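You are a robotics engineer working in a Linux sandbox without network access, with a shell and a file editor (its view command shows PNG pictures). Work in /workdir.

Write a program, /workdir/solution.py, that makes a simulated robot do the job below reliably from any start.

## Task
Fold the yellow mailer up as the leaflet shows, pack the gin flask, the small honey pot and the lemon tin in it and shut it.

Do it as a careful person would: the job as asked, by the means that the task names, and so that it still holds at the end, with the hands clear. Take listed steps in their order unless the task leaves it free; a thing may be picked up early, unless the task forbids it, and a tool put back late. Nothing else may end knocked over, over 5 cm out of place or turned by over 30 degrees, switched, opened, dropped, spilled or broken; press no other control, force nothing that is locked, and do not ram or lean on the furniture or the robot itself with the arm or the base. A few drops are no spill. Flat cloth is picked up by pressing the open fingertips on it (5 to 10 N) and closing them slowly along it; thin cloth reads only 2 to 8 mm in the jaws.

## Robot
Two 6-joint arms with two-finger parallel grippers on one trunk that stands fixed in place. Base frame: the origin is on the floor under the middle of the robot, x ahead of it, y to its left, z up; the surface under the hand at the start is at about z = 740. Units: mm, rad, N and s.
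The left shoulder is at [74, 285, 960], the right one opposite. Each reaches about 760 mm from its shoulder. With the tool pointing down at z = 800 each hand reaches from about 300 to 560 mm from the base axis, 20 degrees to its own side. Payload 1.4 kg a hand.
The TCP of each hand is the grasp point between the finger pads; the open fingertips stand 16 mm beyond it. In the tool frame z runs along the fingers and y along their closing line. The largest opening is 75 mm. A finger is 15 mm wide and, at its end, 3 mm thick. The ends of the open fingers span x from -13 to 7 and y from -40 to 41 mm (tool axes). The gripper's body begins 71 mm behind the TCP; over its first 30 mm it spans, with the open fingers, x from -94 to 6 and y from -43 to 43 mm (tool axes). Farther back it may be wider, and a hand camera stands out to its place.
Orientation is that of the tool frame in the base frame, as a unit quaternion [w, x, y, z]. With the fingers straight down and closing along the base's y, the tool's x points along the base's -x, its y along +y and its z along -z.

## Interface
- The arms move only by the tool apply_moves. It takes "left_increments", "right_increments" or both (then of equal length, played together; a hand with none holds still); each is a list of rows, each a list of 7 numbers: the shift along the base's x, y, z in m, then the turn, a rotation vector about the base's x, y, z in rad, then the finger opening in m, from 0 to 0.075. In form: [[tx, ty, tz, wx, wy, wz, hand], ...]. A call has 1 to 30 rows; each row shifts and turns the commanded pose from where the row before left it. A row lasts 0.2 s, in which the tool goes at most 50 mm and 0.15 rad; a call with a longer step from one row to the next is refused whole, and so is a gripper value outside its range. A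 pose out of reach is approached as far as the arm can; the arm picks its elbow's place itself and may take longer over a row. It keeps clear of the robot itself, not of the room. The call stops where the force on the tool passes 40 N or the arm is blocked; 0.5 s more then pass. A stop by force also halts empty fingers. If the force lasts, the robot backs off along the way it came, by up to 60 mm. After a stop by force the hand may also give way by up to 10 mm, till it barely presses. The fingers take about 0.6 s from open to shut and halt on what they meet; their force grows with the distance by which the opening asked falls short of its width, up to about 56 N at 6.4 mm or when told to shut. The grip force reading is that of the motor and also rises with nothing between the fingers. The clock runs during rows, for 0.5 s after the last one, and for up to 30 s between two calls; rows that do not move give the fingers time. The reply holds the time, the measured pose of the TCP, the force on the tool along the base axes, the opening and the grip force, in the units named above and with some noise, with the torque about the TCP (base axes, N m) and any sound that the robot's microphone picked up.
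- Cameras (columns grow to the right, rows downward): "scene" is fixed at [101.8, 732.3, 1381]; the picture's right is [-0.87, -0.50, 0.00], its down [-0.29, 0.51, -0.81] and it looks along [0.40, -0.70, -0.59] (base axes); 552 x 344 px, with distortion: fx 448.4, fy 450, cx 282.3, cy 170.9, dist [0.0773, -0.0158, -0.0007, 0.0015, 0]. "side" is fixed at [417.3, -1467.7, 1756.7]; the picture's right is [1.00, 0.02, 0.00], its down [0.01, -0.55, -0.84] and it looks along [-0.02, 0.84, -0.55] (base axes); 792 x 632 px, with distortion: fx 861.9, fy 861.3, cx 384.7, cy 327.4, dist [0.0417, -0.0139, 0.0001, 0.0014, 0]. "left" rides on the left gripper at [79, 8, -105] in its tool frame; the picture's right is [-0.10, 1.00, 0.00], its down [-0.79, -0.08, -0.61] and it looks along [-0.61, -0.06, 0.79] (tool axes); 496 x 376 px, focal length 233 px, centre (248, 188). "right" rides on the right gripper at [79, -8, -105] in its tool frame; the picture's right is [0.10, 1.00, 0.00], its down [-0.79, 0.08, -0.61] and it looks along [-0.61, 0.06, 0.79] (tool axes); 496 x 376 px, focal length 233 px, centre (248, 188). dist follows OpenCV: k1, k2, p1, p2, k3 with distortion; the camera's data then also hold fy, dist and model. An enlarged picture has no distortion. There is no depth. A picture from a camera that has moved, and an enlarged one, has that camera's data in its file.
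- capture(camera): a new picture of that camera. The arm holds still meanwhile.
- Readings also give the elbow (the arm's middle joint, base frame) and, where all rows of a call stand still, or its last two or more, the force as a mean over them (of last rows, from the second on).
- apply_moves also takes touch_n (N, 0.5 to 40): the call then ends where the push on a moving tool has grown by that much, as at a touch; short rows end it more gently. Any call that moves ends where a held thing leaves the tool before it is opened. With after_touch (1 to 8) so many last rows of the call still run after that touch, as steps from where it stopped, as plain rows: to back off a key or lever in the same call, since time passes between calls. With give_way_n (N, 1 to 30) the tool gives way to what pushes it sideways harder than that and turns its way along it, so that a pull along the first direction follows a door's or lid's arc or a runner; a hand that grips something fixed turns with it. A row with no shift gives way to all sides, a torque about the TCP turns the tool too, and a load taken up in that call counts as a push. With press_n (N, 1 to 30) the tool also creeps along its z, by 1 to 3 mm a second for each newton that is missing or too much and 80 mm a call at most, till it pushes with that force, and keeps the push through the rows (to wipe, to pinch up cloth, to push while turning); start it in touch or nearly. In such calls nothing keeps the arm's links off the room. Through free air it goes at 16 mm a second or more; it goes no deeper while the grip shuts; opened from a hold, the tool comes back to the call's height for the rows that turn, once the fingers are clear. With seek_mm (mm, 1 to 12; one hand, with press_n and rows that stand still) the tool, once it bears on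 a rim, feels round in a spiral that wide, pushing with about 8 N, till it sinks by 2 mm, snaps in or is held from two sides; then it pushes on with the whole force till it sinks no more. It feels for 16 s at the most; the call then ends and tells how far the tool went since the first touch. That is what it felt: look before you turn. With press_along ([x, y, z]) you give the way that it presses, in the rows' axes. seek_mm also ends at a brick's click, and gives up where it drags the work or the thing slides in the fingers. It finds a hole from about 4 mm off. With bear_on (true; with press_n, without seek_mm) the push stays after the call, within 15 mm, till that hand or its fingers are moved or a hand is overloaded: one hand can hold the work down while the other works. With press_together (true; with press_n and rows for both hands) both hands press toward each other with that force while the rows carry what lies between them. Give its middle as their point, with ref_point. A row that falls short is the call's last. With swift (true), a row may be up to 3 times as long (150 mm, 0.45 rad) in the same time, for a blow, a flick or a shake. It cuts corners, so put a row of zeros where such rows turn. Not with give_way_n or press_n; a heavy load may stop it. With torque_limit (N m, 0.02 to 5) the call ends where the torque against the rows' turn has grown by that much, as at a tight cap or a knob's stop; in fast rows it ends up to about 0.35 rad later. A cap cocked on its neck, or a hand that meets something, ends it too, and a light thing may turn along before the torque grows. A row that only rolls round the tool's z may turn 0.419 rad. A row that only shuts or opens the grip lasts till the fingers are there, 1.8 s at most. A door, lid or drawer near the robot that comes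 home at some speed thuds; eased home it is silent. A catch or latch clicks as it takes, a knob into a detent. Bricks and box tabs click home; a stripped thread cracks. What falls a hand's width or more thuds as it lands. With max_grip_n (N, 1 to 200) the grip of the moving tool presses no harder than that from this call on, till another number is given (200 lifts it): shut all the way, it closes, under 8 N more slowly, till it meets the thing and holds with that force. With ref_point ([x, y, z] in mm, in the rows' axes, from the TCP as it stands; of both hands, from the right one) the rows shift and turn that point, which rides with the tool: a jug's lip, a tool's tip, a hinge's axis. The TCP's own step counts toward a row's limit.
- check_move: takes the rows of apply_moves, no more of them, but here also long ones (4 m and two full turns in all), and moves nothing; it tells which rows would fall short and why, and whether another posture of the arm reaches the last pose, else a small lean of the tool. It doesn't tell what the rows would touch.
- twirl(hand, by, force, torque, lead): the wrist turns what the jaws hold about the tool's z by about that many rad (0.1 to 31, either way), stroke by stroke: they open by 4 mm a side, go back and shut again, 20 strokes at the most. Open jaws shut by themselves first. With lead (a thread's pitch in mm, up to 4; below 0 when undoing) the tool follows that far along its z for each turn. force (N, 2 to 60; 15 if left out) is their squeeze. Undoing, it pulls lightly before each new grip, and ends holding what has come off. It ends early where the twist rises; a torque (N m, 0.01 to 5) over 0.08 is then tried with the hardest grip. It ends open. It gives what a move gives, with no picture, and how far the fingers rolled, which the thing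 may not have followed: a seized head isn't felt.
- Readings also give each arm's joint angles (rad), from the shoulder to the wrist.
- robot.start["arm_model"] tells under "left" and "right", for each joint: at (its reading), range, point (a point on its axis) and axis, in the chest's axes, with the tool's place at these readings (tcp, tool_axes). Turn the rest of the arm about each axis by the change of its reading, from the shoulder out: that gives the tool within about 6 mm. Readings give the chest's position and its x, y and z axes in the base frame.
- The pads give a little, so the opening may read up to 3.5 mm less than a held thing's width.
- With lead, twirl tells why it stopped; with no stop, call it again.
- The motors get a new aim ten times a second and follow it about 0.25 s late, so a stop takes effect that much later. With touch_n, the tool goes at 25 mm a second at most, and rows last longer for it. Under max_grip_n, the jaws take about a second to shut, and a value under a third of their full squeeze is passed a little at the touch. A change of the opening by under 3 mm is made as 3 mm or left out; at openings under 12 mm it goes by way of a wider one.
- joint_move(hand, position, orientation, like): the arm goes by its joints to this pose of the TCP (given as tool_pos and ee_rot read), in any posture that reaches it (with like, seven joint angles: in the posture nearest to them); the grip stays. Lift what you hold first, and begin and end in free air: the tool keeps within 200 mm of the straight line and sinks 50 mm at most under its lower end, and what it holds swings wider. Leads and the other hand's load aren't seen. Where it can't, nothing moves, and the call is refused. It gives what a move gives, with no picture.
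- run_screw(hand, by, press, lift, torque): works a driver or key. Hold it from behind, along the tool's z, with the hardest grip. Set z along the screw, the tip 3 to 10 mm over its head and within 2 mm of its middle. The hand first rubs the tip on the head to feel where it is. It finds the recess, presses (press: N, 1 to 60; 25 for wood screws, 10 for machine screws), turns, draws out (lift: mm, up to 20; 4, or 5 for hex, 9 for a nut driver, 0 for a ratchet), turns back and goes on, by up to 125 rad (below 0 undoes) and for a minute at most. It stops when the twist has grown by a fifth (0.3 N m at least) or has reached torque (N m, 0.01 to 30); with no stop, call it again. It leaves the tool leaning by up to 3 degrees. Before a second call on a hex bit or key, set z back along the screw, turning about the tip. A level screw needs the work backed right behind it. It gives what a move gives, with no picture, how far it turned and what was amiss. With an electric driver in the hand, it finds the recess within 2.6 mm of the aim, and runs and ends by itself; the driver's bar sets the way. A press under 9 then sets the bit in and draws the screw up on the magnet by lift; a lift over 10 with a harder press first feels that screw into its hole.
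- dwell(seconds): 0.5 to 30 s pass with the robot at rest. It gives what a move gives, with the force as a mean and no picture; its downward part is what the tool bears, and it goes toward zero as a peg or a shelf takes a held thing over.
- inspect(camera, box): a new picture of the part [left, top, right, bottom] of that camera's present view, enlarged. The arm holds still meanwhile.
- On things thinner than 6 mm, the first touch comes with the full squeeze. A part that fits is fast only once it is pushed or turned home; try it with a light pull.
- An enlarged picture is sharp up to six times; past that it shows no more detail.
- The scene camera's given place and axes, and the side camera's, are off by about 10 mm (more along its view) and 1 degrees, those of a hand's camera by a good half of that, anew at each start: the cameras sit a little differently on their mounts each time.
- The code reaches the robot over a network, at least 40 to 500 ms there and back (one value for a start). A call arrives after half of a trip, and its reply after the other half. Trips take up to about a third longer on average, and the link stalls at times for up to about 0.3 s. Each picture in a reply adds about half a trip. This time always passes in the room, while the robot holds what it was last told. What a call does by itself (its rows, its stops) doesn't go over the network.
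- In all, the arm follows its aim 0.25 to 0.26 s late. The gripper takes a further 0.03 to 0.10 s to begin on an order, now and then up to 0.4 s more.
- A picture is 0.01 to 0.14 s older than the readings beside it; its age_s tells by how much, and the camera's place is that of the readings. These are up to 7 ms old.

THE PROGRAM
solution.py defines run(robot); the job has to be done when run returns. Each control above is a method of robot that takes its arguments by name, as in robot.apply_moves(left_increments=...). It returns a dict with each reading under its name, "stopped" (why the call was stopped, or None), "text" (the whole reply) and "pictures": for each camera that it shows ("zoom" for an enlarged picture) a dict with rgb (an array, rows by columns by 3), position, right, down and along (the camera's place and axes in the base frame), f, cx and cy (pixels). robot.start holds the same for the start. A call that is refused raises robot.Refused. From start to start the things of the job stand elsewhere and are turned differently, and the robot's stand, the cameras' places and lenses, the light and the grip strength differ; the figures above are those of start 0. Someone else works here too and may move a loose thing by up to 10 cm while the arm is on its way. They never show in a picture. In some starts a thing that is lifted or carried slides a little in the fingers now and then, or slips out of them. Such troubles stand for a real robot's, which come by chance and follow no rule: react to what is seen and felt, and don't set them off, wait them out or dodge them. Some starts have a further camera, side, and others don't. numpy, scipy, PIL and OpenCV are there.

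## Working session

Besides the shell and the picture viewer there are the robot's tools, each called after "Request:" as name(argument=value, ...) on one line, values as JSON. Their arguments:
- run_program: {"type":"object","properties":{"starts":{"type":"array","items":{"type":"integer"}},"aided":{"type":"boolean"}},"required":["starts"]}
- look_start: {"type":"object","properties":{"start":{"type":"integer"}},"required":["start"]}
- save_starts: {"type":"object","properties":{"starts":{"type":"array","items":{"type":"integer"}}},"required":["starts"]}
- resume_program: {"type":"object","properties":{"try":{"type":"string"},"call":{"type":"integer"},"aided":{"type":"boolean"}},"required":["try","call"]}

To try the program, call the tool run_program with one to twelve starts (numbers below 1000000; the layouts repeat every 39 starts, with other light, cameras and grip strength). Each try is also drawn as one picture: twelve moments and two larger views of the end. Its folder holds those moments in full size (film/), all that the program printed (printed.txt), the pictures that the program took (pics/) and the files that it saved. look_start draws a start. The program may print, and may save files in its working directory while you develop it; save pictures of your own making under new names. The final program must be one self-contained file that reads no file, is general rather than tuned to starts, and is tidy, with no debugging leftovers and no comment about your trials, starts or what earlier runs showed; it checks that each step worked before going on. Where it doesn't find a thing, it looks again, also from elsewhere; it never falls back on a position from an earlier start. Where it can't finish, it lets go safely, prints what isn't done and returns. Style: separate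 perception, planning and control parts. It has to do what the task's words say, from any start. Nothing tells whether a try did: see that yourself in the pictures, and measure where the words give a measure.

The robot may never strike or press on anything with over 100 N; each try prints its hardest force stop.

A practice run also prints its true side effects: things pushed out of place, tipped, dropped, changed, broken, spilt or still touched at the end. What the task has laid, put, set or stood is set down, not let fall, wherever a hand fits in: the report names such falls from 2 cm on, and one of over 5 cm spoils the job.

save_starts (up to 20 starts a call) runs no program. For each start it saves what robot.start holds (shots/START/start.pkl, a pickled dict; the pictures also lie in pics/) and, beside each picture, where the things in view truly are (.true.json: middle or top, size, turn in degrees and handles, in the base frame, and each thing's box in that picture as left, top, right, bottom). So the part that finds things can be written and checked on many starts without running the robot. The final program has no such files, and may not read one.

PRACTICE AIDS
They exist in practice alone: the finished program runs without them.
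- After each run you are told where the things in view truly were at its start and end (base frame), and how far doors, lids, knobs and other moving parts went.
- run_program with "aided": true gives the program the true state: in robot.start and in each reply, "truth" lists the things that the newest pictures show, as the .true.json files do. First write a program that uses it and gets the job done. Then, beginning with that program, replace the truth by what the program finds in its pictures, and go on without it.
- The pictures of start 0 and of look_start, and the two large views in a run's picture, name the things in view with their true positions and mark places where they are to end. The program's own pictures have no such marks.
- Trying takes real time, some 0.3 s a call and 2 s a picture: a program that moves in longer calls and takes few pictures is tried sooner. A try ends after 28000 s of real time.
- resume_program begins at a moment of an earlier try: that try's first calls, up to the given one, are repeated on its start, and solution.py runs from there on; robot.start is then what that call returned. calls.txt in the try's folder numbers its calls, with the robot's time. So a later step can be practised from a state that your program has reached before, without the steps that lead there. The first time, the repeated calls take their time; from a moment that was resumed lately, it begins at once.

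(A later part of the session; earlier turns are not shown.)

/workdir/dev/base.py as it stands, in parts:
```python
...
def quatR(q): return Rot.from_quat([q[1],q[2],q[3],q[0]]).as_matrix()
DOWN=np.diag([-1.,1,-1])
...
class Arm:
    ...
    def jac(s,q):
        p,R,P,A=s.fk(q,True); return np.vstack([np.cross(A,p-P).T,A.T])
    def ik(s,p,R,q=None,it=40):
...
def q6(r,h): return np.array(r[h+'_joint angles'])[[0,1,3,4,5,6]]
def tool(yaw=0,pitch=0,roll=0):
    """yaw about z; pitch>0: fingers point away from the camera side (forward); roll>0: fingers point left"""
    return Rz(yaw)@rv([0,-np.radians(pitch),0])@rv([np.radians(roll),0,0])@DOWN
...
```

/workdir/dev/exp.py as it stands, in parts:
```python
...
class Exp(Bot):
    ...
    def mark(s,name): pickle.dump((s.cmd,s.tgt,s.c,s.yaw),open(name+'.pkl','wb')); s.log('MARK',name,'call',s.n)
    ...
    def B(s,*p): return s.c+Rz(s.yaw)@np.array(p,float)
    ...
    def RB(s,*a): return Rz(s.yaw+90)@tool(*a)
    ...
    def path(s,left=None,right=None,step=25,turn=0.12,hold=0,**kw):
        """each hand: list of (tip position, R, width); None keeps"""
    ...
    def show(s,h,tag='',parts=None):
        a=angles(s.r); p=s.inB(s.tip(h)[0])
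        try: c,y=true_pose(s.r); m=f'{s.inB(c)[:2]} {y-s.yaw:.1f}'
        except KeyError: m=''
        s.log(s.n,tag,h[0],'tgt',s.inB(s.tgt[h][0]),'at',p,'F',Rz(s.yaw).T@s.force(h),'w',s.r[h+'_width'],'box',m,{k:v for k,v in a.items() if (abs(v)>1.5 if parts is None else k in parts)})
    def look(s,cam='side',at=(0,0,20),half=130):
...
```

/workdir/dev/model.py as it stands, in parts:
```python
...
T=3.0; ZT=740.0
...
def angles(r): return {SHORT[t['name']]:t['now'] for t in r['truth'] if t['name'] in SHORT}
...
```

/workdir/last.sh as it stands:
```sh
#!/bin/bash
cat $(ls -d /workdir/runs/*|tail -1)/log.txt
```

View /workdir/v/a.png

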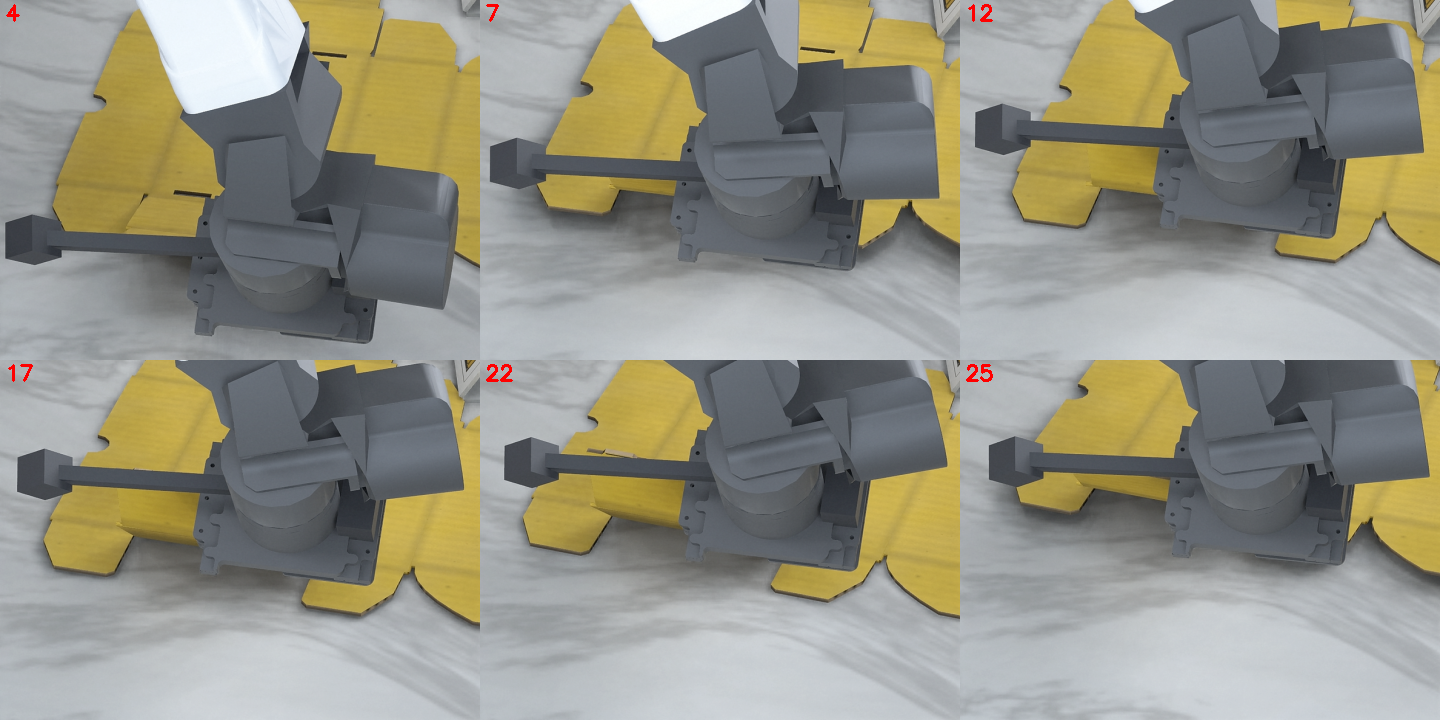

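```bash
cd /workdir
cat > /tmp/r.py <<'E'
import sys; sys.path.insert(0,'/workdir/dev')
from model import *
st=pickle.load(open('shots/0/start.pkl','rb')); A=Arm(st['arm_model']['right'])
print(np.degrees(A.lim).T, A.pt, A.tcp)
def reach(R,y,z=741):
    best=None;lo=None
    for x in range(100,800,10):
        q,e=A.ik(np.array([x,y,z])-16*R[:,2],R)
        if e<1e-3 and (np.minimum(q-A.lim[:,0],A.lim[:,1]-q)>0.08).all():
            best=x; lo=lo or x
    return lo,best
for name,R in(('down',DOWN),('yaw90 back15',tool(90,0,15)),('yaw-90 back15',tool(-90,0,-15)),('yaw90 back8',tool(90,0,8)),('in15',tool(0,0,15)),('in15 p30',tool(0,30,15)),('in45',tool(0,0,45)),('in45 p30',tool(0,30,45)),('fwd15',tool(90,0,-15)),('fwd45',tool(90,0,-45))):
    print(name,R[:,2].round(2)*10,[reach(R,y) for y in(100,0,-100,-200,-300,-400)])
E
python3 /tmp/r.py; python3 - <<'E'
import json,numpy as np
for k in range(39):
    d={}
    for c in('scene','side','left','right'):
        t=json.load(open(f'/workdir/shots/{k}/pics/000_{c}.true.json'))
        for x in (t if isinstance(t,list) else t['things']): d[x['name']]=x
    m=d['yellow mailer']
    print(k,[int(v) for v in m['centre'][:2]],int(m['yaw']),*[(n[:3],*[int(v) for v in d[n]['centre'][:2]]) for n in('gin flask','small honey pot','lemon tin') if n in d],int(d['gin flask']['yaw']),end=' | ' if k%2==0 else '\n')
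E
```

```text
[[-148.  -88.    2.  -88.    2. -118.]
 [ 173.  118.  175.   88.  178.  118.]] [[  60.  -300.   919.1]
 [  79.7 -296.7  960. ]
 [  99.5 -293.3 1223.2]
 [ 347.3 -251.6 1245.7]
 [ 386.5 -245.  1171.9]
 [ 347.6 -251.3 1136.4]] [ 303.9 -250.5 1005.3]
down [  0.   0. -10.] [(100, 370), (100, 450), (100, 510), (100, 540), (140, 550), (100, 540)]
yaw90 back15 [-2.6  0.  -9.7] [(100, 290), (100, 390), (100, 460), (100, 500), (110, 510), (140, 510)]
yaw-90 back15 [-2.6 -0.  -9.7] [(None, None), (None, None), (370, 490), (140, 510), (110, 510), (100, 500)]
yaw90 back8 [-1.4  0.  -9.9] [(100, 320), (100, 430), (100, 490), (100, 530), (140, 550), (170, 550)]
in15 [ 0.   2.6 -9.7] [(100, 430), (100, 490), (100, 530), (140, 550), (120, 540), (100, 520)]
in15 p30 [ 4.8  2.6 -8.4] [(100, 560), (100, 620), (100, 660), (270, 680), (260, 670), (100, 650)]
in45 [ 0.   7.1 -7.1] [(100, 510), (100, 540), (160, 550), (120, 540), (100, 510), (100, 440)]
in45 p30 [ 3.5  7.1 -6.1] [(100, 600), (130, 640), (250, 660), (240, 650), (100, 620), (100, 570)]
fwd15 [ 2.6 -0.  -9.7] [(100, 420), (100, 530), (100, 600), (100, 640), (240, 660), (240, 650)]
fwd45 [ 7.1 -0.  -7.1] [(100, 550), (100, 650), (100, 720), (100, 750), (100, 770), (350, 770)]
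0 [398, -63] -98 ('gin', 425, 259) ('sma', 303, -439) ('lem', 421, -387) 180 | 1 [367, -8] -72 ('gin', 357, 418) ('sma', 506, -270) ('lem', 581, -136) -175
2 [287, -20] -83 ('gin', 414, 304) ('sma', 298, -332) ('lem', 546, -157) -98 | 3 [313, -54] -86 ('gin', 350, 309) ('sma', 252, -378) ('lem', 386, -423) -67
4 [461, -142] -77 ('gin', 354, 108) ('sma', 589, -407) ('lem', 344, -404) -19 | 5 [391, -113] -73 ('gin', 308, 240) ('sma', 253, -370) ('lem', 322, -481) 102
6 [270, -53] -105 ('gin', 254, 336) ('sma', 241, -408) ('lem', 372, -299) 137 | 7 [519, -76] 147 ('gin', 466, 217) ('sma', 628, -288) ('lem', 511, -379) -43
8 [417, -54] -100 ('gin', 462, 353) ('sma', 307, -256) ('lem', 510, -301) -76 | 9 [410, 96] -109 ('gin', 415, 417) ('sma', 317, -305) ('lem', 332, -223) 67
10 [360, 49] -114 ('gin', 317, 467) ('sma', 427, -210) ('lem', 404, -285) 25 | 11 [362, -7] -117 ('gin', 366, 239) ('sma', 551, -395) ('lem', 415, -273) -101
12 [394, 69] -101 ('gin', 431, 491) ('sma', 466, -341) ('lem', 426, -219) -18 | 13 [453, -29] -73 ('gin', 423, 276) ('sma', 348, -233) ('lem', 485, -360) -70
14 [306, -25] -75 ('gin', 389, 431) ('sma', 284, -232) ('lem', 599, -106) -43 | 15 [337, 66] -115 ('gin', 336, 398) ('sma', 316, -317) ('lem', 388, -194) 106
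16 [415, -78] -64 ('gin', 402, 212) ('sma', 392, -304) ('lem', 302, -422) 113 | 17 [281, 12] -87 ('gin', 315, 422) ('sma', 459, -295) ('lem', 512, -172) 54
18 [441, -104] -85 ('gin', 408, 312) ('sma', 512, -345) ('lem', 346, -357) 60 | 19 [440, 28] 144 ('gin', 418, 396) ('sma', 588, -256) ('lem', 471, -347) -13
20 [305, -70] -106 ('gin', 368, 192) ('sma', 380, -368) ('lem', 291, -455) 66 | 21 [371, -103] -77 ('gin', 439, 309) ('sma', 508, -425) ('lem', 383, -379) 152
22 [405, 83] -64 ('gin', 432, 406) ('sma', 593, -43) ('lem', 363, -242) 91 | 23 [393, -169] 8 ('gin', 443, 370) ('sma', 570, -225) ('lem', 413, -420) 154
24 [314, -152] -75 ('gin', 384, 244) ('sma', 394, -502) ('lem', 537, -316) -179 | 25 [331, -172] -89 ('gin', 286, 160) ('sma', 444, -496) ('lem', 279, -503) 114
26 [440, -12] -90 ('gin', 458, 438) ('sma', 481, -294) ('lem', 652, -184) 159 | 27 [363, -108] -88 ('gin', 374, 228) ('sma', 497, -276) ('lem', 407, -486) 80
28 [474, 3] -81 ('gin', 329, 405) ('sma', 297, -264) ('lem', 279, -26) 36 | 29 [401, -20] -76 ('gin', 346, 313) ('sma', 472, -344) ('lem', 394, -281) -55
30 [438, -47] -66 ('gin', 470, 350) ('sma', 692, -195) ('lem', 420, -313) -117 | 31 [468, 51] -119 ('gin', 542, 301) ('sma', 632, -155) ('lem', 725, -265) -113
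32 [444, 64] 136 ('gin', 395, 315) ('sma', 451, -322) ('lem', 478, -180) -78 | 33 [462, -87] 148 ('gin', 257, 235) ('sma', 286, -316) ('lem', 291, -419) 114
34 [385, -103] -74 ('gin', 371, 342) ('sma', 493, -355) ('lem', 539, -272) -63 | 35 [234, -167] -88 ('gin', 378, 203) ('sma', 451, -296) ('lem', 462, -382) -49
36 [371, 23] 156 ('gin', 309, 296) ('sma', 376, -388) ('lem', 468, -287) -167 | 37 [403, -63] -93 ('gin', 329, 352) ('sma', 385, -358) ('lem', 490, -364) -78
38 [339, 33] -86 ('gin', 399, 345) ('sma', 262, -262) ('lem', 561, -165) 65 | 
```

```bash
cd /workdir
cat >> dev/exp.py <<'E'
    def low(s,R,w):
        """offset from the lower finger's tip to the point between the tips"""
        return R[:,1]*np.sign(R[2,1])*w/2
    def ang(s,*names):
        a=angles(s.r); return ' '.join(f'{n}={a.get(n)}' for n in names)
def guard(f):
    def run(robot):
        try: f(robot)
        except RuntimeError as x: print('ERR',x)
    return run
E
cat > solution.py <<'E'
import sys; sys.path.insert(0,'/workdir/dev')
from exp import *
@guard
def run(robot):
    e=Exp(robot); B=e.B; P=['front']
    R=e.RB(90,25,-15); w=24; o=e.low(R,w)
    e.path(left=(B(-40,25,100),e.RB(-90,25,0),60),right=(B(50,-124,100)+o,R,w))
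    e.path(left=(B(-40,25,-35),),step=20); e.show('left'); e.mark('held')
    e.path(right=(B(50,-122,-5)+o,),step=15); e.show('right')
    over=27
    e.path(right=(B(50,-111+over,-2)+o,),step=8); e.show('right')
    def arc(a,r,dz=0): t=np.radians(a); return B(50,-54-r*np.cos(t),r*np.sin(t)+dz)+o
    for a in(15,30,45,60):
        e.path(right=(arc(a,57-over,5),),step=8); e.show('right',a,P)
    e.look('right'); e.look('side',(0,-60,30),110)
    e.path(right=(B(50,-135,45)+o,),step=15); e.show('right','back',P)
    e.mark('scooped')
    if angles(e.r)['front']<10: return
    R=e.RB(90,25,-30); w=0; o=0
    e.path(right=[(B(50,-125,8),R,0),(B(50,-100,8),)],step=10); e.show('right','under',P)
    last=15
    for top in (60,80,95,110,125):
        e.path(right=[(arc(a,42),) for a in np.linspace(last,top,5)],step=8); e.show('right',top,P)
        if top>90: e.look('right')
        e.path(right=[(arc(a,42),) for a in np.linspace(top,top-55,4)],step=10); e.show('right','back',P); last=top-55
    e.path(right=(),hold=25); e.show('right','wait',P)
    e.look('side',(0,-60,30),110)
    e.mark('end')
E
```

```text
(no output)
```

Request:
run_program(starts=[0], aided=true)

```text
start 0: the program ran to its end; ended at 15 s after 11 calls; force stops 0; side effects: kit box is still touched; kit box back is still touched; picture: runs/021_start0/film.png
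truly, at the start (base frame, mm): yellow mailer middle [398.0, -63.0, 741.0], turned -98.0 degrees; gin flask middle [425.0, 259.0, 751.0], turned 180.0 degrees; yellow mailer inside top [402.0, -63.0, 743.0], turned -98.0 degrees; small honey pot middle [303.0, -439.0, 756.0], turned 156.0 degrees; lemon tin middle [421.0, -387.0, 749.0], turned 136.0 degrees; yellow mailer left front ear middle [334.0, 62.0, 741.0], turned to -0.0 degrees (shut 90.0, open 0.0); yellow mailer front wall middle [317.0, -50.0, 741.0], turned to 0.0 degrees (shut 90.0, open 0.0); yellow mailer left outer wall middle [416.0, 59.0, 741.0], turned to -0.0 degrees (shut 90.0, open 0.0); yellow mailer left wall top middle [421.0, 91.0, 741.0], turned to 0.0 degrees (shut 90.0, open 0.0); yellow mailer right inner wall middle [371.0, -247.0, 741.0], turned to 0.0 degrees (shut 90.0, open 0.0); yellow mailer right wall top middle [376.0, -216.0, 741.0], turned to 0.0 degrees (shut 90.0, open 0.0); yellow mailer right front ear middle [301.0, -163.0, 741.0], turned to -0.0 degrees (shut 90.0, open 0.0); yellow mailer right outer wall middle [381.0, -184.0, 741.0], turned to -0.0 degrees (shut 90.0, open 0.0); yellow mailer left inner wall middle [426.0, 122.0, 741.0], turned to 0.0 degrees (shut 90.0, open 0.0); yellow mailer left back ear middle [496.0, 38.0, 741.0], turned to 0.0 degrees (shut 90.0, open 0.0); yellow mailer right back ear middle [463.0, -187.0, 741.0], turned to 0.0 degrees (shut 90.0, open 0.0)
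truly, at the end (base frame, mm): yellow mailer middle [401.0, -64.0, 741.0], turned -97.0 degrees; gin flask middle [425.0, 259.0, 751.0], turned 180.0 degrees; yellow mailer inside top [405.0, -64.0, 743.0], turned -97.0 degrees; small honey pot middle [303.0, -439.0, 756.0], turned 156.0 degrees; lemon tin middle [421.0, -387.0, 749.0], turned 136.0 degrees; yellow mailer back wall middle [483.0, -74.0, 741.0], turned to 0.0 degrees (shut 90.0, open 0.0); yellow mailer left outer wall middle [417.0, 58.0, 742.0], turned to 0.0 degrees (shut 90.0, open 0.0); yellow mailer left back ear middle [496.0, 38.0, 742.0], turned to 0.0 degrees (shut 90.0, open 0.0); yellow mailer front wall middle [319.0, -53.0, 742.0], turned to 0.1 degrees (shut 90.0, open 0.0); yellow mailer right front ear middle [305.0, -166.0, 742.0], turned to 0.0 degrees (shut 90.0, open 0.0); yellow mailer left wall top middle [421.0, 90.0, 742.0], turned to 0.0 degrees (shut 90.0, open 0.0); yellow mailer left front ear middle [335.0, 60.0, 742.0], turned to 0.0 degrees (shut 90.0, open 0.0); yellow mailer left inner wall middle [425.0, 121.0, 742.0], turned to -0.0 degrees (shut 90.0, open 0.0); yellow mailer lid middle [564.0, -85.0, 742.0], turned to 0.0 degrees (shut 90.0, open 0.0); yellow mailer left lid wing middle [578.0, 17.0, 742.0], turned to 0.0 degrees (shut 90.0, open 0.0); yellow mailer right outer wall middle [385.0, -185.0, 741.0], turned to 0.0 degrees (shut 90.0, open 0.0)
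truly, parts that move: yellow mailer left front ear turns from 90 (shut) to 0 (open) degrees: -0 at the start, -0 to -0 on the way, 0 at the end; yellow mailer front wall turns from 90 (shut) to 0 (open) degrees: 0 at the start, 0 to 0.1 on the way, 0.1 at the end; yellow mailer left outer wall turns from 90 (shut) to 0 (open) degrees: -0 at the start, -0 to -0 on the way, 0 at the end; yellow mailer left wall top turns from 90 (shut) to 0 (open) degrees: 0 at the start, 0 to 0 on the way, 0 at the end; yellow mailer right inner wall turns from 90 (shut) to 0 (open) degrees: 0 at the start, 0 to 0 on the way, 0 at the end; yellow mailer right wall top turns from 90 (shut) to 0 (open) degrees: 0 at the start, 0 to 0 on the way, -0 at the end; yellow mailer right front ear turns from 90 (shut) to 0 (open) degrees: -0 at the start, -0 to -0 on the way, 0 at the end; yellow mailer right outer wall turns from 90 (shut) to 0 (open) degrees: -0 at the start, -0 to -0 on the way, 0 at the end
```

```bash
cd /workdir; ./last.sh
```

```text
2  l tgt [-40.  25. -35.] at [-35.8  27.1   1. ] F [ -6.4 -10.4  13.5] w 60.3 box [ 0.4 -0.2] 0.1 {}
MARK held call 2
3  r tgt [  51.3 -110.4   -2.2] at [  49.3 -109.5    4.3] F [ 3.5 -3.5 14.6] w 24.2 box [0.3 0.8] 0.2 {}
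4  r tgt [ 51.3 -72.4   0.8] at [  50.4 -106.7    1.8] F [  5.7 -12.5  16.5] w 24.8 box [0.3 0.8] 0.2 {}
5 15 r tgt [ 51.3 -71.4  15.6] at [ 57.5 -95.    3. ] F [-0.9 -3.8 -2.5] w 24.4 box [0.  2.7] 0.5 {'front': 0.1}
6 30 r tgt [ 51.3 -68.4  22.8] at [ 52.5 -75.5  18.4] F [-0.4 -1.  -2.5] w 24.2 box [1.  2.9] 1.1 {'front': 0.1}
7 45 r tgt [ 51.3 -63.6  29. ] at [ 52.  -67.9  24.9] F [-0.5 -1.1 -4.2] w 24.2 box [1.  2.9] 1.1 {'front': 0.1}
8 60 r tgt [ 51.3 -57.4  33.8] at [ 51.6 -61.1  29.5] F [-0.4 -0.8 -2.6] w 24.2 box [1.  2.9] 1.1 {'front': 0.1}
11 back r tgt [  51.3 -123.4   47.8] at [  49.7 -121.    47.2] F [-1.9  2.9 -0.8] w 24.2 box [1.  2.9] 1.1 {'front': 0.1}
MARK scooped call 11
```

View /workdir/v/a.png

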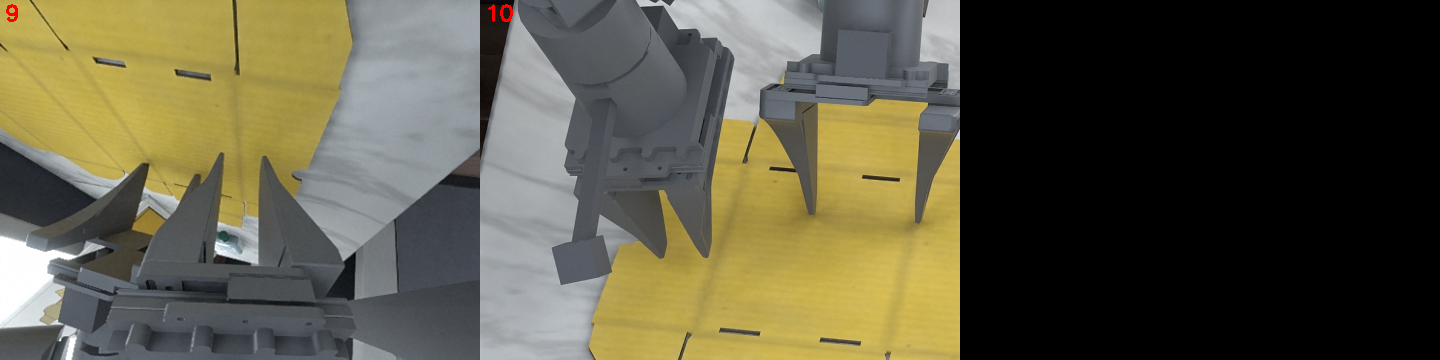

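```bash
cd /workdir; cat > solution.py <<'E'
import sys; sys.path.insert(0,'/workdir/dev')
from exp import *
@guard
def run(robot):
    e=Exp(robot); B=e.B; rng=np.random.default_rng(0); D=[]
    def rec(h,tag): D.append((h,tag,[np.array(c) for c in e.cmd[h]],{k:v for k,v in e.r.items() if k.startswith(h)}))
    for h,sg in(('right',1),('left',-1)):
        o='left' if sg>0 else 'right'
        e.path(**{o:(B(-sg*260,-60,200),DOWN,0)})
        for (x,y,R) in((50,-90,e.RB(90*sg,25,-15*sg)),(-10,20,e.RB(90*sg,25,0)),(170,0,e.RB(0,15,15*sg)),(70,150,e.RB(0,30,30*sg)),(0,0,e.RB(0,20,0))):
            x*=sg; e.path(**{h:(B(x,y,50),R,0)}); rec(h,'move')
            for k in range(8):
                d=rng.normal(size=3)*(3 if k%2 else 10); e.path(**{h:(B(x,y,50)+d,rv(rng.normal(size=3)*0.02)@R)}); rec(h,'free')
            e.path(**{h:(B(x,y,-12),R)},step=15); rec(h,'press')
            for k in range(4):
                d=rng.normal(size=3)*[5,5,3]; e.path(**{h:(B(x,y,-16)+d,)},hold=3); rec(h,'press')
            e.path(**{h:(B(x,y,60),)}); rec(h,'free')
    pickle.dump(D,open('data.pkl','wb'))
E
```

```text
(no output)
```

Request:
run_program(starts=[0], aided=true)

```text
start 0: the program ran to its end; ended at 15 s after 13 calls; force stops 1, the hardest at 41 N; side effects: kit box front is still touched; picture: runs/022_start0/film.png
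truly, at the start (base frame, mm): yellow mailer middle [398.0, -63.0, 741.0], turned -98.0 degrees; gin flask middle [425.0, 259.0, 751.0], turned 180.0 degrees; yellow mailer inside top [402.0, -63.0, 743.0], turned -98.0 degrees; small honey pot middle [303.0, -439.0, 756.0], turned 156.0 degrees; lemon tin middle [421.0, -387.0, 749.0], turned 136.0 degrees; yellow mailer left front ear middle [334.0, 62.0, 741.0], turned to -0.0 degrees (shut 90.0, open 0.0); yellow mailer front wall middle [317.0, -50.0, 741.0], turned to 0.0 degrees (shut 90.0, open 0.0); yellow mailer left outer wall middle [416.0, 59.0, 741.0], turned to -0.0 degrees (shut 90.0, open 0.0); yellow mailer left wall top middle [421.0, 91.0, 741.0], turned to 0.0 degrees (shut 90.0, open 0.0); yellow mailer right inner wall middle [371.0, -247.0, 741.0], turned to 0.0 degrees (shut 90.0, open 0.0); yellow mailer right wall top middle [376.0, -216.0, 741.0], turned to 0.0 degrees (shut 90.0, open 0.0); yellow mailer right front ear middle [301.0, -163.0, 741.0], turned to -0.0 degrees (shut 90.0, open 0.0); yellow mailer right outer wall middle [381.0, -184.0, 741.0], turned to -0.0 degrees (shut 90.0, open 0.0); yellow mailer left inner wall middle [426.0, 122.0, 741.0], turned to 0.0 degrees (shut 90.0, open 0.0); yellow mailer left back ear middle [496.0, 38.0, 741.0], turned to 0.0 degrees (shut 90.0, open 0.0); yellow mailer right back ear middle [463.0, -187.0, 741.0], turned to 0.0 degrees (shut 90.0, open 0.0)
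truly, at the end (base frame, mm): yellow mailer middle [398.0, -62.0, 742.0], turned -99.0 degrees; gin flask middle [425.0, 259.0, 751.0], turned 180.0 degrees; yellow mailer inside top [402.0, -62.0, 743.0], turned -99.0 degrees; small honey pot middle [303.0, -439.0, 756.0], turned 156.0 degrees; lemon tin middle [421.0, -387.0, 749.0], turned 136.0 degrees; yellow mailer front wall middle [316.0, -50.0, 741.0], turned to 0.0 degrees (shut 90.0, open 0.0); yellow mailer right front ear middle [301.0, -162.0, 742.0], turned to 0.1 degrees (shut 90.0, open 0.0); yellow mailer right outer wall middle [380.0, -183.0, 742.0], turned to 0.0 degrees (shut 90.0, open 0.0); yellow mailer right wall top middle [375.0, -215.0, 742.0], turned to -0.0 degrees (shut 90.0, open 0.0); yellow mailer right inner wall middle [370.0, -246.0, 742.0], turned to -0.0 degrees (shut 90.0, open 0.0); yellow mailer left front ear middle [334.0, 63.0, 742.0], turned to 0.0 degrees (shut 90.0, open 0.0); yellow mailer back wall middle [480.0, -74.0, 742.0], turned to -0.0 degrees (shut 90.0, open 0.0); yellow mailer right back ear middle [462.0, -186.0, 742.0], turned to 0.0 degrees (shut 90.0, open 0.0); yellow mailer left outer wall middle [416.0, 59.0, 742.0], turned to 0.0 degrees (shut 90.0, open 0.0); yellow mailer left wall top middle [421.0, 91.0, 742.0], turned to -0.0 degrees (shut 90.0, open 0.0); yellow mailer left back ear middle [496.0, 38.0, 742.0], turned to 0.0 degrees (shut 90.0, open 0.0)
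truly, parts that move: yellow mailer left front ear turns from 90 (shut) to 0 (open) degrees: -0 at the start, -0 to -0 on the way, 0 at the end; yellow mailer front wall turns from 90 (shut) to 0 (open) degrees: 0 at the start, 0 to 0 on the way, 0 at the end; yellow mailer left outer wall turns from 90 (shut) to 0 (open) degrees: -0 at the start, -0 to -0 on the way, 0 at the end; yellow mailer left wall top turns from 90 (shut) to 0 (open) degrees: 0 at the start, 0 to 0 on the way, -0 at the end; yellow mailer right inner wall turns from 90 (shut) to 0 (open) degrees: 0 at the start, 0 to 0 on the way, -0 at the end; yellow mailer right wall top turns from 90 (shut) to 0 (open) degrees: 0 at the start, 0 to 0 on the way, -0 at the end; yellow mailer right front ear turns from 90 (shut) to 0 (open) degrees: -0 at the start, -0 to 0.1 on the way, 0.1 at the end; yellow mailer right outer wall turns from 90 (shut) to 0 (open) degrees: -0 at the start, -0 to -0 on the way, 0 at the end
ERR stopped
```

```bash
cd /workdir; ./last.sh; cat > /tmp/r.py <<'E'
import sys; sys.path.insert(0,'/workdir/dev')
from model import *
import matplotlib
E
cat > /tmp/r.py <<'E'
import sys; sys.path.insert(0,'/workdir/dev')
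from model import *
np.set_printoptions(precision=2)
st=pickle.load(open('shots/0/start.pkl','rb')); D=pickle.load(open('runs/022_start0/data.pkl','rb'))
im=np.full((1000,1500,3),255,'u1')
for hi,h in enumerate(('right','left')):
    A=Arm(st['arm_model'][h]); E=[];T=[];Q=[];tag=[]
    for hh,t,c,r in D:
        if hh!=h: continue
        q=q6(r,h); q,_=A.ik(np.array(r[h+'_tool_pos']),quatR(r[h+'_ee_rot']),q); qc,_=A.ik(c[0],c[1],q); J=A.jac(q); J[:3]/=1000
        E.append(qc-q); T.append(-J.T@np.r_[r[h+'_contact_force'],r[h+'_wrist_torque']]); Q.append(q); tag.append(t)
    E=np.array(E);T=np.array(T);Q=np.array(Q);tag=np.array(tag); dq=np.diff(Q,axis=0,prepend=Q[:1])
    for i in range(6):
        k,b=np.polyfit(E[:,i],T[:,i],1); fr=(tag!='press'); big=fr&(np.abs(dq[:,i])>0.004)
        ep=E[big&(dq[:,i]>0),i]; en=E[big&(dq[:,i]<0),i]
        print(h,i,'kp %.1f b %.2f res %.2f'%(k,b,np.std(T[:,i]-k*E[:,i]-b)),'lag+ %.1f±%.1f lag- %.1f±%.1f mrad'%(ep.mean()*1e3,ep.std()*1e3,en.mean()*1e3,en.std()*1e3),'free range',np.percentile(E[fr,i],[0,100])*1e3)
        if hi==0:
            for x,y,f in zip(np.clip(dq[:,i],-0.08,0.08),E[:,i],fr):
                if f: cv2.circle(im,(int(250+500*(i%3)+x*3000),int(250+500*(i//3)-y*8000)),3,(0,0,0),-1)
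            cv2.line(im,(500*(i%3),250+500*(i//3)),(500*(i%3)+490,250+500*(i//3)),(0,0,255)); cv2.line(im,(250+500*(i%3),500*(i//3)),(250+500*(i%3),490+500*(i//3)),(0,0,255))
cv2.imwrite('v/b.png',cv2.resize(im,None,fx=.6,fy=.6,interpolation=cv2.INTER_AREA))
E
python3 /tmp/r.py
```

```text
TEXT ['stops so far: 1, the hardest at 41 N', 'stopped in row 3 (right hand): the force on the tool passed its limit at 41 N (the readings are from after the stop); the commanded pose is now the measured one']Traceback (most recent call last):
  File "/tmp/r.py", line 4, in <module>
    st=pickle.load(open('shots/0/start.pkl','rb')); D=pickle.load(open('runs/022_start0/data.pkl','rb'))
                                                                  ~~~~^^^^^^^^^^^^^^^^^^^^^^^^^^^^^^^^^
FileNotFoundError: [Errno 2] No such file or directory: 'runs/022_start0/data.pkl'
```

View /workdir/v/b.png

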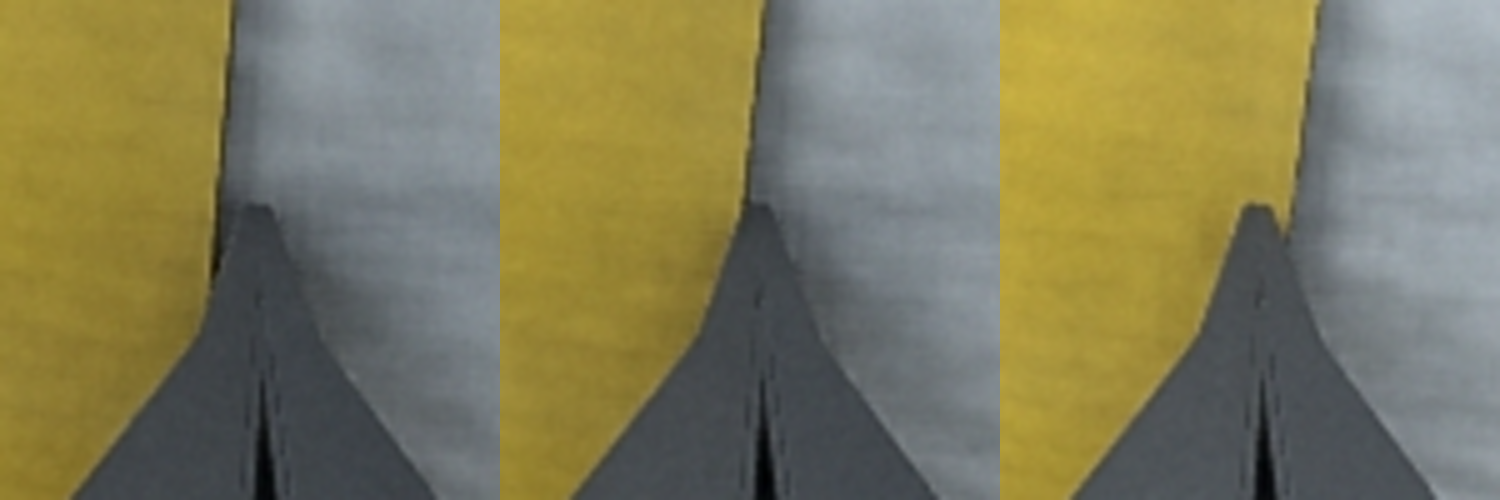

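```bash
cd /workdir; python3 - <<'E'
s=open('solution.py').read()
s=s.replace("if k.startswith(h)}))","if k.startswith(h)})); pickle.dump(D,open('data.pkl','wb')); tag=='press' and e.show(h)")
s=s.replace("B(x,y,-12)","B(x,y,-3)").replace("B(x,y,-16)","B(x,y,-6)").replace("*[5,5,3]","*[4,4,1.5]").replace("range(4)","range(2)")
open('solution.py','w').write(s)
E
sed -i 's/022_start0/023_start0/' /tmp/r.py
```

```text
(no output)
```

Request:
run_program(starts=[0], aided=true)

```text
start 0: the program ran to its end; ended at 156 s after 132 calls; force stops 0; side effects: none; picture: runs/023_start0/film.png
truly, at the start (base frame, mm): yellow mailer middle [398.0, -63.0, 741.0], turned -98.0 degrees; gin flask middle [425.0, 259.0, 751.0], turned 180.0 degrees; yellow mailer inside top [402.0, -63.0, 743.0], turned -98.0 degrees; small honey pot middle [303.0, -439.0, 756.0], turned 156.0 degrees; lemon tin middle [421.0, -387.0, 749.0], turned 136.0 degrees; yellow mailer left front ear middle [334.0, 62.0, 741.0], turned to -0.0 degrees (shut 90.0, open 0.0); yellow mailer front wall middle [317.0, -50.0, 741.0], turned to 0.0 degrees (shut 90.0, open 0.0); yellow mailer left outer wall middle [416.0, 59.0, 741.0], turned to -0.0 degrees (shut 90.0, open 0.0); yellow mailer left wall top middle [421.0, 91.0, 741.0], turned to 0.0 degrees (shut 90.0, open 0.0); yellow mailer right inner wall middle [371.0, -247.0, 741.0], turned to 0.0 degrees (shut 90.0, open 0.0); yellow mailer right wall top middle [376.0, -216.0, 741.0], turned to 0.0 degrees (shut 90.0, open 0.0); yellow mailer right front ear middle [301.0, -163.0, 741.0], turned to -0.0 degrees (shut 90.0, open 0.0); yellow mailer right outer wall middle [381.0, -184.0, 741.0], turned to -0.0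 degrees (shut 90.0, open 0.0); yellow mailer left inner wall middle [426.0, 122.0, 741.0], turned to 0.0 degrees (shut 90.0, open 0.0); yellow mailer left back ear middle [496.0, 38.0, 741.0], turned to 0.0 degrees (shut 90.0, open 0.0); yellow mailer right back ear middle [463.0, -187.0, 741.0], turned to 0.0 degrees (shut 90.0, open 0.0)
truly, at the end (base frame, mm): yellow mailer middle [400.0, -62.0, 742.0], turned -99.0 degrees; gin flask middle [425.0, 259.0, 751.0], turned 180.0 degrees; yellow mailer inside top [404.0, -63.0, 743.0], turned -99.0 degrees; small honey pot middle [303.0, -439.0, 756.0], turned 156.0 degrees; lemon tin middle [421.0, -387.0, 749.0], turned 136.0 degrees; yellow mailer front wall middle [319.0, -50.0, 742.0], turned to 0.0 degrees (shut 90.0, open 0.0); yellow mailer back wall middle [483.0, -75.0, 742.0], turned to 0.1 degrees (shut 90.0, open 0.0); yellow mailer left outer wall middle [419.0, 59.0, 742.0], turned to 0.1 degrees (shut 90.0, open 0.0); yellow mailer right outer wall middle [382.0, -184.0, 742.0], turned to 0.1 degrees (shut 90.0, open 0.0); yellow mailer left front ear middle [336.0, 62.0, 742.0], turned to 0.0 degrees (shut 90.0, open 0.0); yellow mailer right front ear middle [303.0, -163.0, 742.0], turned to 0.0 degrees (shut 90.0, open 0.0); yellow mailer left back ear middle [498.0, 38.0, 742.0], turned to 0.0 degrees (shut 90.0, open 0.0); yellow mailer right back ear middle [464.0, -187.0, 742.0], turned to 0.0 degrees (shut 90.0, open 0.0); yellow mailer left wall top middle [423.0, 91.0, 742.0], turned to -0.0 degrees (shut 90.0, open 0.0); yellow mailer right wall top middle [377.0, -216.0, 742.0], turned to -0.2 degrees (shut 90.0, open 0.0); yellow mailer lid middle [563.0, -87.0, 742.0], turned to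 -0.0 degrees (shut 90.0, open 0.0)
truly, parts that move: yellow mailer left front ear turns from 90 (shut) to 0 (open) degrees: -0 at the start, -0 to -0 on the way, 0 at the end; yellow mailer front wall turns from 90 (shut) to 0 (open) degrees: 0 at the start, 0 to 0.1 on the way, 0 at the end; yellow mailer left outer wall turns from 90 (shut) to 0 (open) degrees: -0 at the start, -0 to 0.1 on the way, 0.1 at the end; yellow mailer left wall top turns from 90 (shut) to 0 (open) degrees: 0 at the start, 0 to 0 on the way, -0 at the end; yellow mailer right inner wall turns from 90 (shut) to 0 (open) degrees: 0 at the start, 0 to 0.2 on the way, 0.2 at the end; yellow mailer right wall top turns from 90 (shut) to 0 (open) degrees: 0 at the start, -0.2 to 0 on the way, -0.2 at the end; yellow mailer right front ear turns from 90 (shut) to 0 (open) degrees: -0 at the start, -0 to -0 on the way, 0 at the end; yellow mailer right outer wall turns from 90 (shut) to 0 (open) degrees: -0 at the start, -0 to 0.1 on the way, 0.1 at the end
```

```bash
cd /workdir; ./last.sh | cut -c1-90 | head -8; python3 /tmp/r.py
```

```text
11  r tgt [ 50. -90.  -3.] at [ 48.4 -87.9   3.8] F [ 3.2 -0.5 11.6] w 0.0 box [-0.7  0.6]
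12  r tgt [ 43.8 -83.6  -5.5] at [ 48.9 -87.5   3. ] F [10.1 -8.2 21.7] w 0.0 box [-0.7  0
13  r tgt [ 50.7 -94.8  -5. ] at [ 48.2 -88.    3.9] F [ 3.2 -2.  13.7] w 0.0 box [-0.7  0
24  r tgt [-10.  20.  -3.] at [-12.1  22.9   3.5] F [ 1.  -1.2  2.7] w 0.0 box [-0.7  0.6]
25  r tgt [-5.7 20.  -4.7] at [-12.3  23.7   4.2] F [-3.   2.9  4.3] w 0.0 box [-0.7  0.6]
26  r tgt [-6.4 15.3 -5.1] at [-13.   22.2   3.8] F [-2.   2.2  3.9] w 0.0 box [-0.7  0.6]
37  r tgt [170.  -0.  -3.] at [169.5   2.8   1.7] F [ 1.2 -1.9  5.5] w 0.0 box [-0.7  0.6]
38  r tgt [170.2   1.3  -7.8] at [170.    2.6   0.7] F [ 2.1 -4.3  9. ] w 0.0 box [-0.7  0
right 0 kp 47.7 b 0.03 res 0.32 lag+ 5.2±2.5 lag- -5.5±2.4 mrad free range [-10.45   8.56]
right 1 kp 38.1 b 0.18 res 0.97 lag+ 11.7±3.6 lag- -15.4±7.9 mrad free range [-28.93  19.38]
right 2 kp 109.3 b -0.29 res 0.91 lag+ 9.9±5.1 lag- -10.5±5.0 mrad free range [-21.37  17.22]
right 3 kp -24.4 b -0.21 res 0.91 lag+ 9.8±6.3 lag- -8.6±5.0 mrad free range [-21.06  22.42]
right 4 kp -12.4 b -0.00 res 0.20 lag+ 6.4±3.3 lag- -6.1±2.4 mrad free range [-9.86 14.31]
right 5 kp 9.2 b 0.01 res 0.12 lag+ 4.7±2.9 lag- -6.3±2.5 mrad free range [-13.1   10.41]
left 0 kp 48.5 b -0.00 res 0.38 lag+ 4.2±2.2 lag- -4.4±2.1 mrad free range [-6.98  9.59]
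left 1 kp -4.0 b 0.03 res 1.03 lag+ 13.8±5.6 lag- -16.5±9.1 mrad free range [-25.6   23.53]
left 2 kp 129.9 b -0.18 res 1.14 lag+ 10.0±7.8 lag- -11.3±8.4 mrad free range [-32.67  28.17]
left 3 kp -48.5 b -0.18 res 1.35 lag+ 8.7±6.3 lag- -9.1±6.8 mrad free range [-22.58  17.88]
left 4 kp 0.8 b 0.01 res 0.22 lag+ 6.3±3.4 lag- -7.7±2.7 mrad free range [-13.28  12.48]
left 5 kp 8.5 b 0.01 res 0.17 lag+ 4.9±2.8 lag- -5.7±2.4 mrad free range [-13.13   8.14]
```

View /workdir/v/b.png

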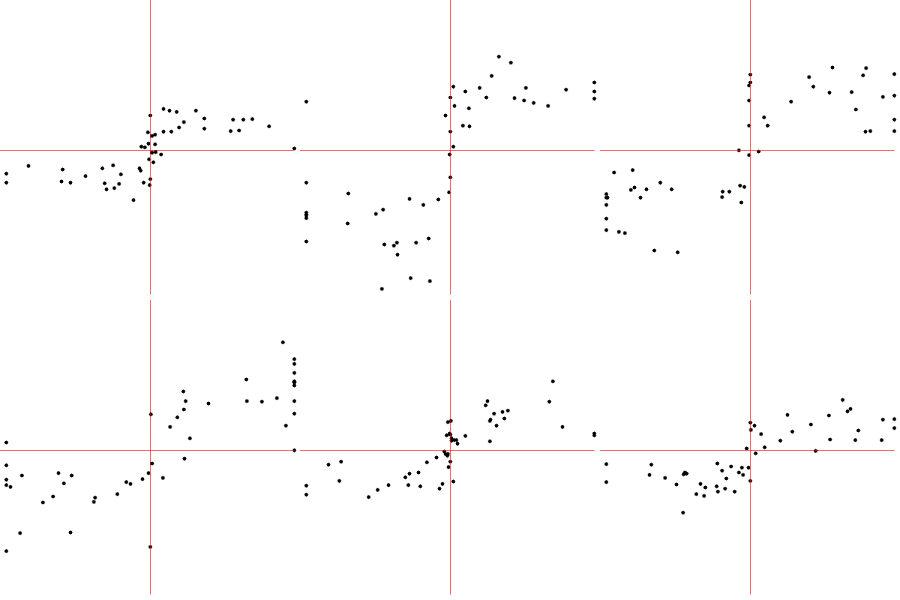

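```bash
cd /workdir; cat > /tmp/r.py <<'E'
import sys; sys.path.insert(0,'/workdir/dev')
from model import *
np.set_printoptions(precision=2)
st=pickle.load(open('shots/0/start.pkl','rb')); D=pickle.load(open('runs/023_start0/data.pkl','rb'))
for hi,h in enumerate(('right','left')):
    A=Arm(st['arm_model'][h]); E=[];F=[];Js=[];tag=[]
    for hh,t,c,r in D:
        if hh!=h: continue
        q=q6(r,h); q,_=A.ik(np.array(r[h+'_tool_pos']),quatR(r[h+'_ee_rot']),q); qc,_=A.ik(c[0],c[1],q); J=A.jac(q); J[:3]/=1000
        E.append(qc-q); F.append(np.r_[r[h+'_contact_force'],r[h+'_wrist_torque']]); Js.append(J); tag.append(t)
    E=np.array(E);F=np.array(F)
    for name,M in(('full',lambda J:np.linalg.inv(J.T)[:3]),('pos',lambda J:np.linalg.pinv(J[:3].T)),('pos3',lambda J:np.c_[np.linalg.inv(J[:3,:3].T),np.zeros((3,3))])):
        X=np.vstack([-M(J)*e for J,e in zip(Js,E)]); y=F[:,:3].ravel(); k=np.linalg.lstsq(X,y,rcond=None)[0]
        print(h,name,k,np.std(X@k-y),np.std(y))
    if hi==0:
        for t,e,f,J in list(zip(tag,E,F,Js))[7:27]: print(t,(e*1e3).round(0),f,(J@e)[:3]*1e3)
E
python3 /tmp/r.py
```

```text
right full [45.17 67.39 34.56 16.08  9.11 -6.24] 1.6496324993249705 3.865804365524067
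right pos [ 52.65  64.34 112.7   36.42  -8.85  89.13] 2.042379087510108 3.865804365524067
right pos3 [48.38 60.46 37.51  0.    0.    0.  ] 2.214427808409376 3.865804365524067
free [  1. -15.  13.  -5.  -7.  -9.] [ 2.9   2.1  -1.9   0.02  0.02 -0.01] [-2.09 -0.33  1.34]
free [ -3.  13. -10.  10.  -6.  -7.] [-4.   -1.9   0.1   0.03 -0.08 -0.05] [ 0.25 -0.17 -1.98]
press [  7.  28.   3. -22.   9.   6.] [-1.   -3.1  11.6  -0.05  0.15  0.09] [-2.12 -0.79 -6.85]
press [  1.  54. -14. -47.   0.  -1.] [-9.6  -8.8  21.7   0.13  0.03  0.11] [ 4.53  4.55 -9.11]
press [  9.  28.  14. -28.  -3.  10.] [-2.4  -2.9  13.7  -0.01  0.2   0.06] [-6.39 -1.22 -8.89]
free [  1. -14.  -4.  10.  -2.   0.] [-0.8  -0.5  -4.4   0.02 -0.04 -0.02] [0.64 1.28 4.12]
move [ -5.  12. -11.   8.  -9.  -3.] [-5.2  -2.1   0.4   0.01 -0.06 -0.06] [ 0.91 -0.19 -2.22]
free [  5. -19.  16. -17.   2.  -0.] [ 4.9   2.3  -0.3  -0.06  0.02  0.08] [0.15 2.1  4.52]
free [-7. 13. -5.  5. -4. -9.] [-8.3  -4.2   1.1  -0.02 -0.07 -0.05] [ 0.59 -2.83 -4.21]
free [ 8. 11. -9.  8.  9. -5.] [-6.2  -4.2   0.1   0.08  0.   -0.04] [-1.18  1.65 -2.56]
free [ -7. -29.  16. -11.  -7.  -9.] [ 5.1   4.9  -2.   -0.05  0.08 -0.07] [ 2.59 -0.81  8.39]
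free [  7.  -1.  -8. -11.   3.   6.] [-4.8  -3.1  -0.7   0.    0.    0.06] [2.94 5.08 2.74]
free [ -5. -22.  11.  -5. -10.  -7.] [ 0.3   0.9  -0.9  -0.07  0.   -0.09] [ 1.24 -0.26  6.52]
free [ 8. 15. -8. 10.  6.  5.] [-4.7  -3.8   1.6   0.06 -0.06  0.07] [-3.13  1.19 -4.83]
free [-8.  7. -0. 12.  1. -8.] [-2.5  -0.7   0.3   0.09  0.01  0.02] [-0.94 -5.21 -3.39]
press [ -4.  10.  15. -18. -10.   8.] [-1.3  -0.8   2.7  -0.03 -0.06  0.05] [-3.19 -2.09 -6.9 ]
press [-6. 15. 11. -4.  2.  1.] [ 3.3   2.6   4.3  -0.11  0.04 -0.01] [-3.82 -5.65 -8.64]
press [ 1. 10. 21. -5.  5.  8.] [ 2.5   1.7   3.9  -0.04  0.06  0.07] [-7.75 -5.07 -8.97]
free [ -1.  -7. -21.  16.   6.   5.] [-3.7  -2.5  -1.8   0.08 -0.13  0.05] [4.55 1.53 7.43]
move [ -7. -13.   6.   2.   3.   5.] [ 5.2   1.5  -1.6   0.03  0.    0.08] [-0.33 -2.55  2.44]
left full [ 51.63  44.75  42.73 -16.19 -16.8    8.7 ] 2.137983860125408 4.012789677935107
left pos [  87.11   50.51  234.38   93.85   71.41 -170.86] 2.2671242771266846 4.012789677935107
left pos3 [56.46 42.13 65.89  0.    0.    0.  ] 2.5840841355657282 4.012789677935107
```

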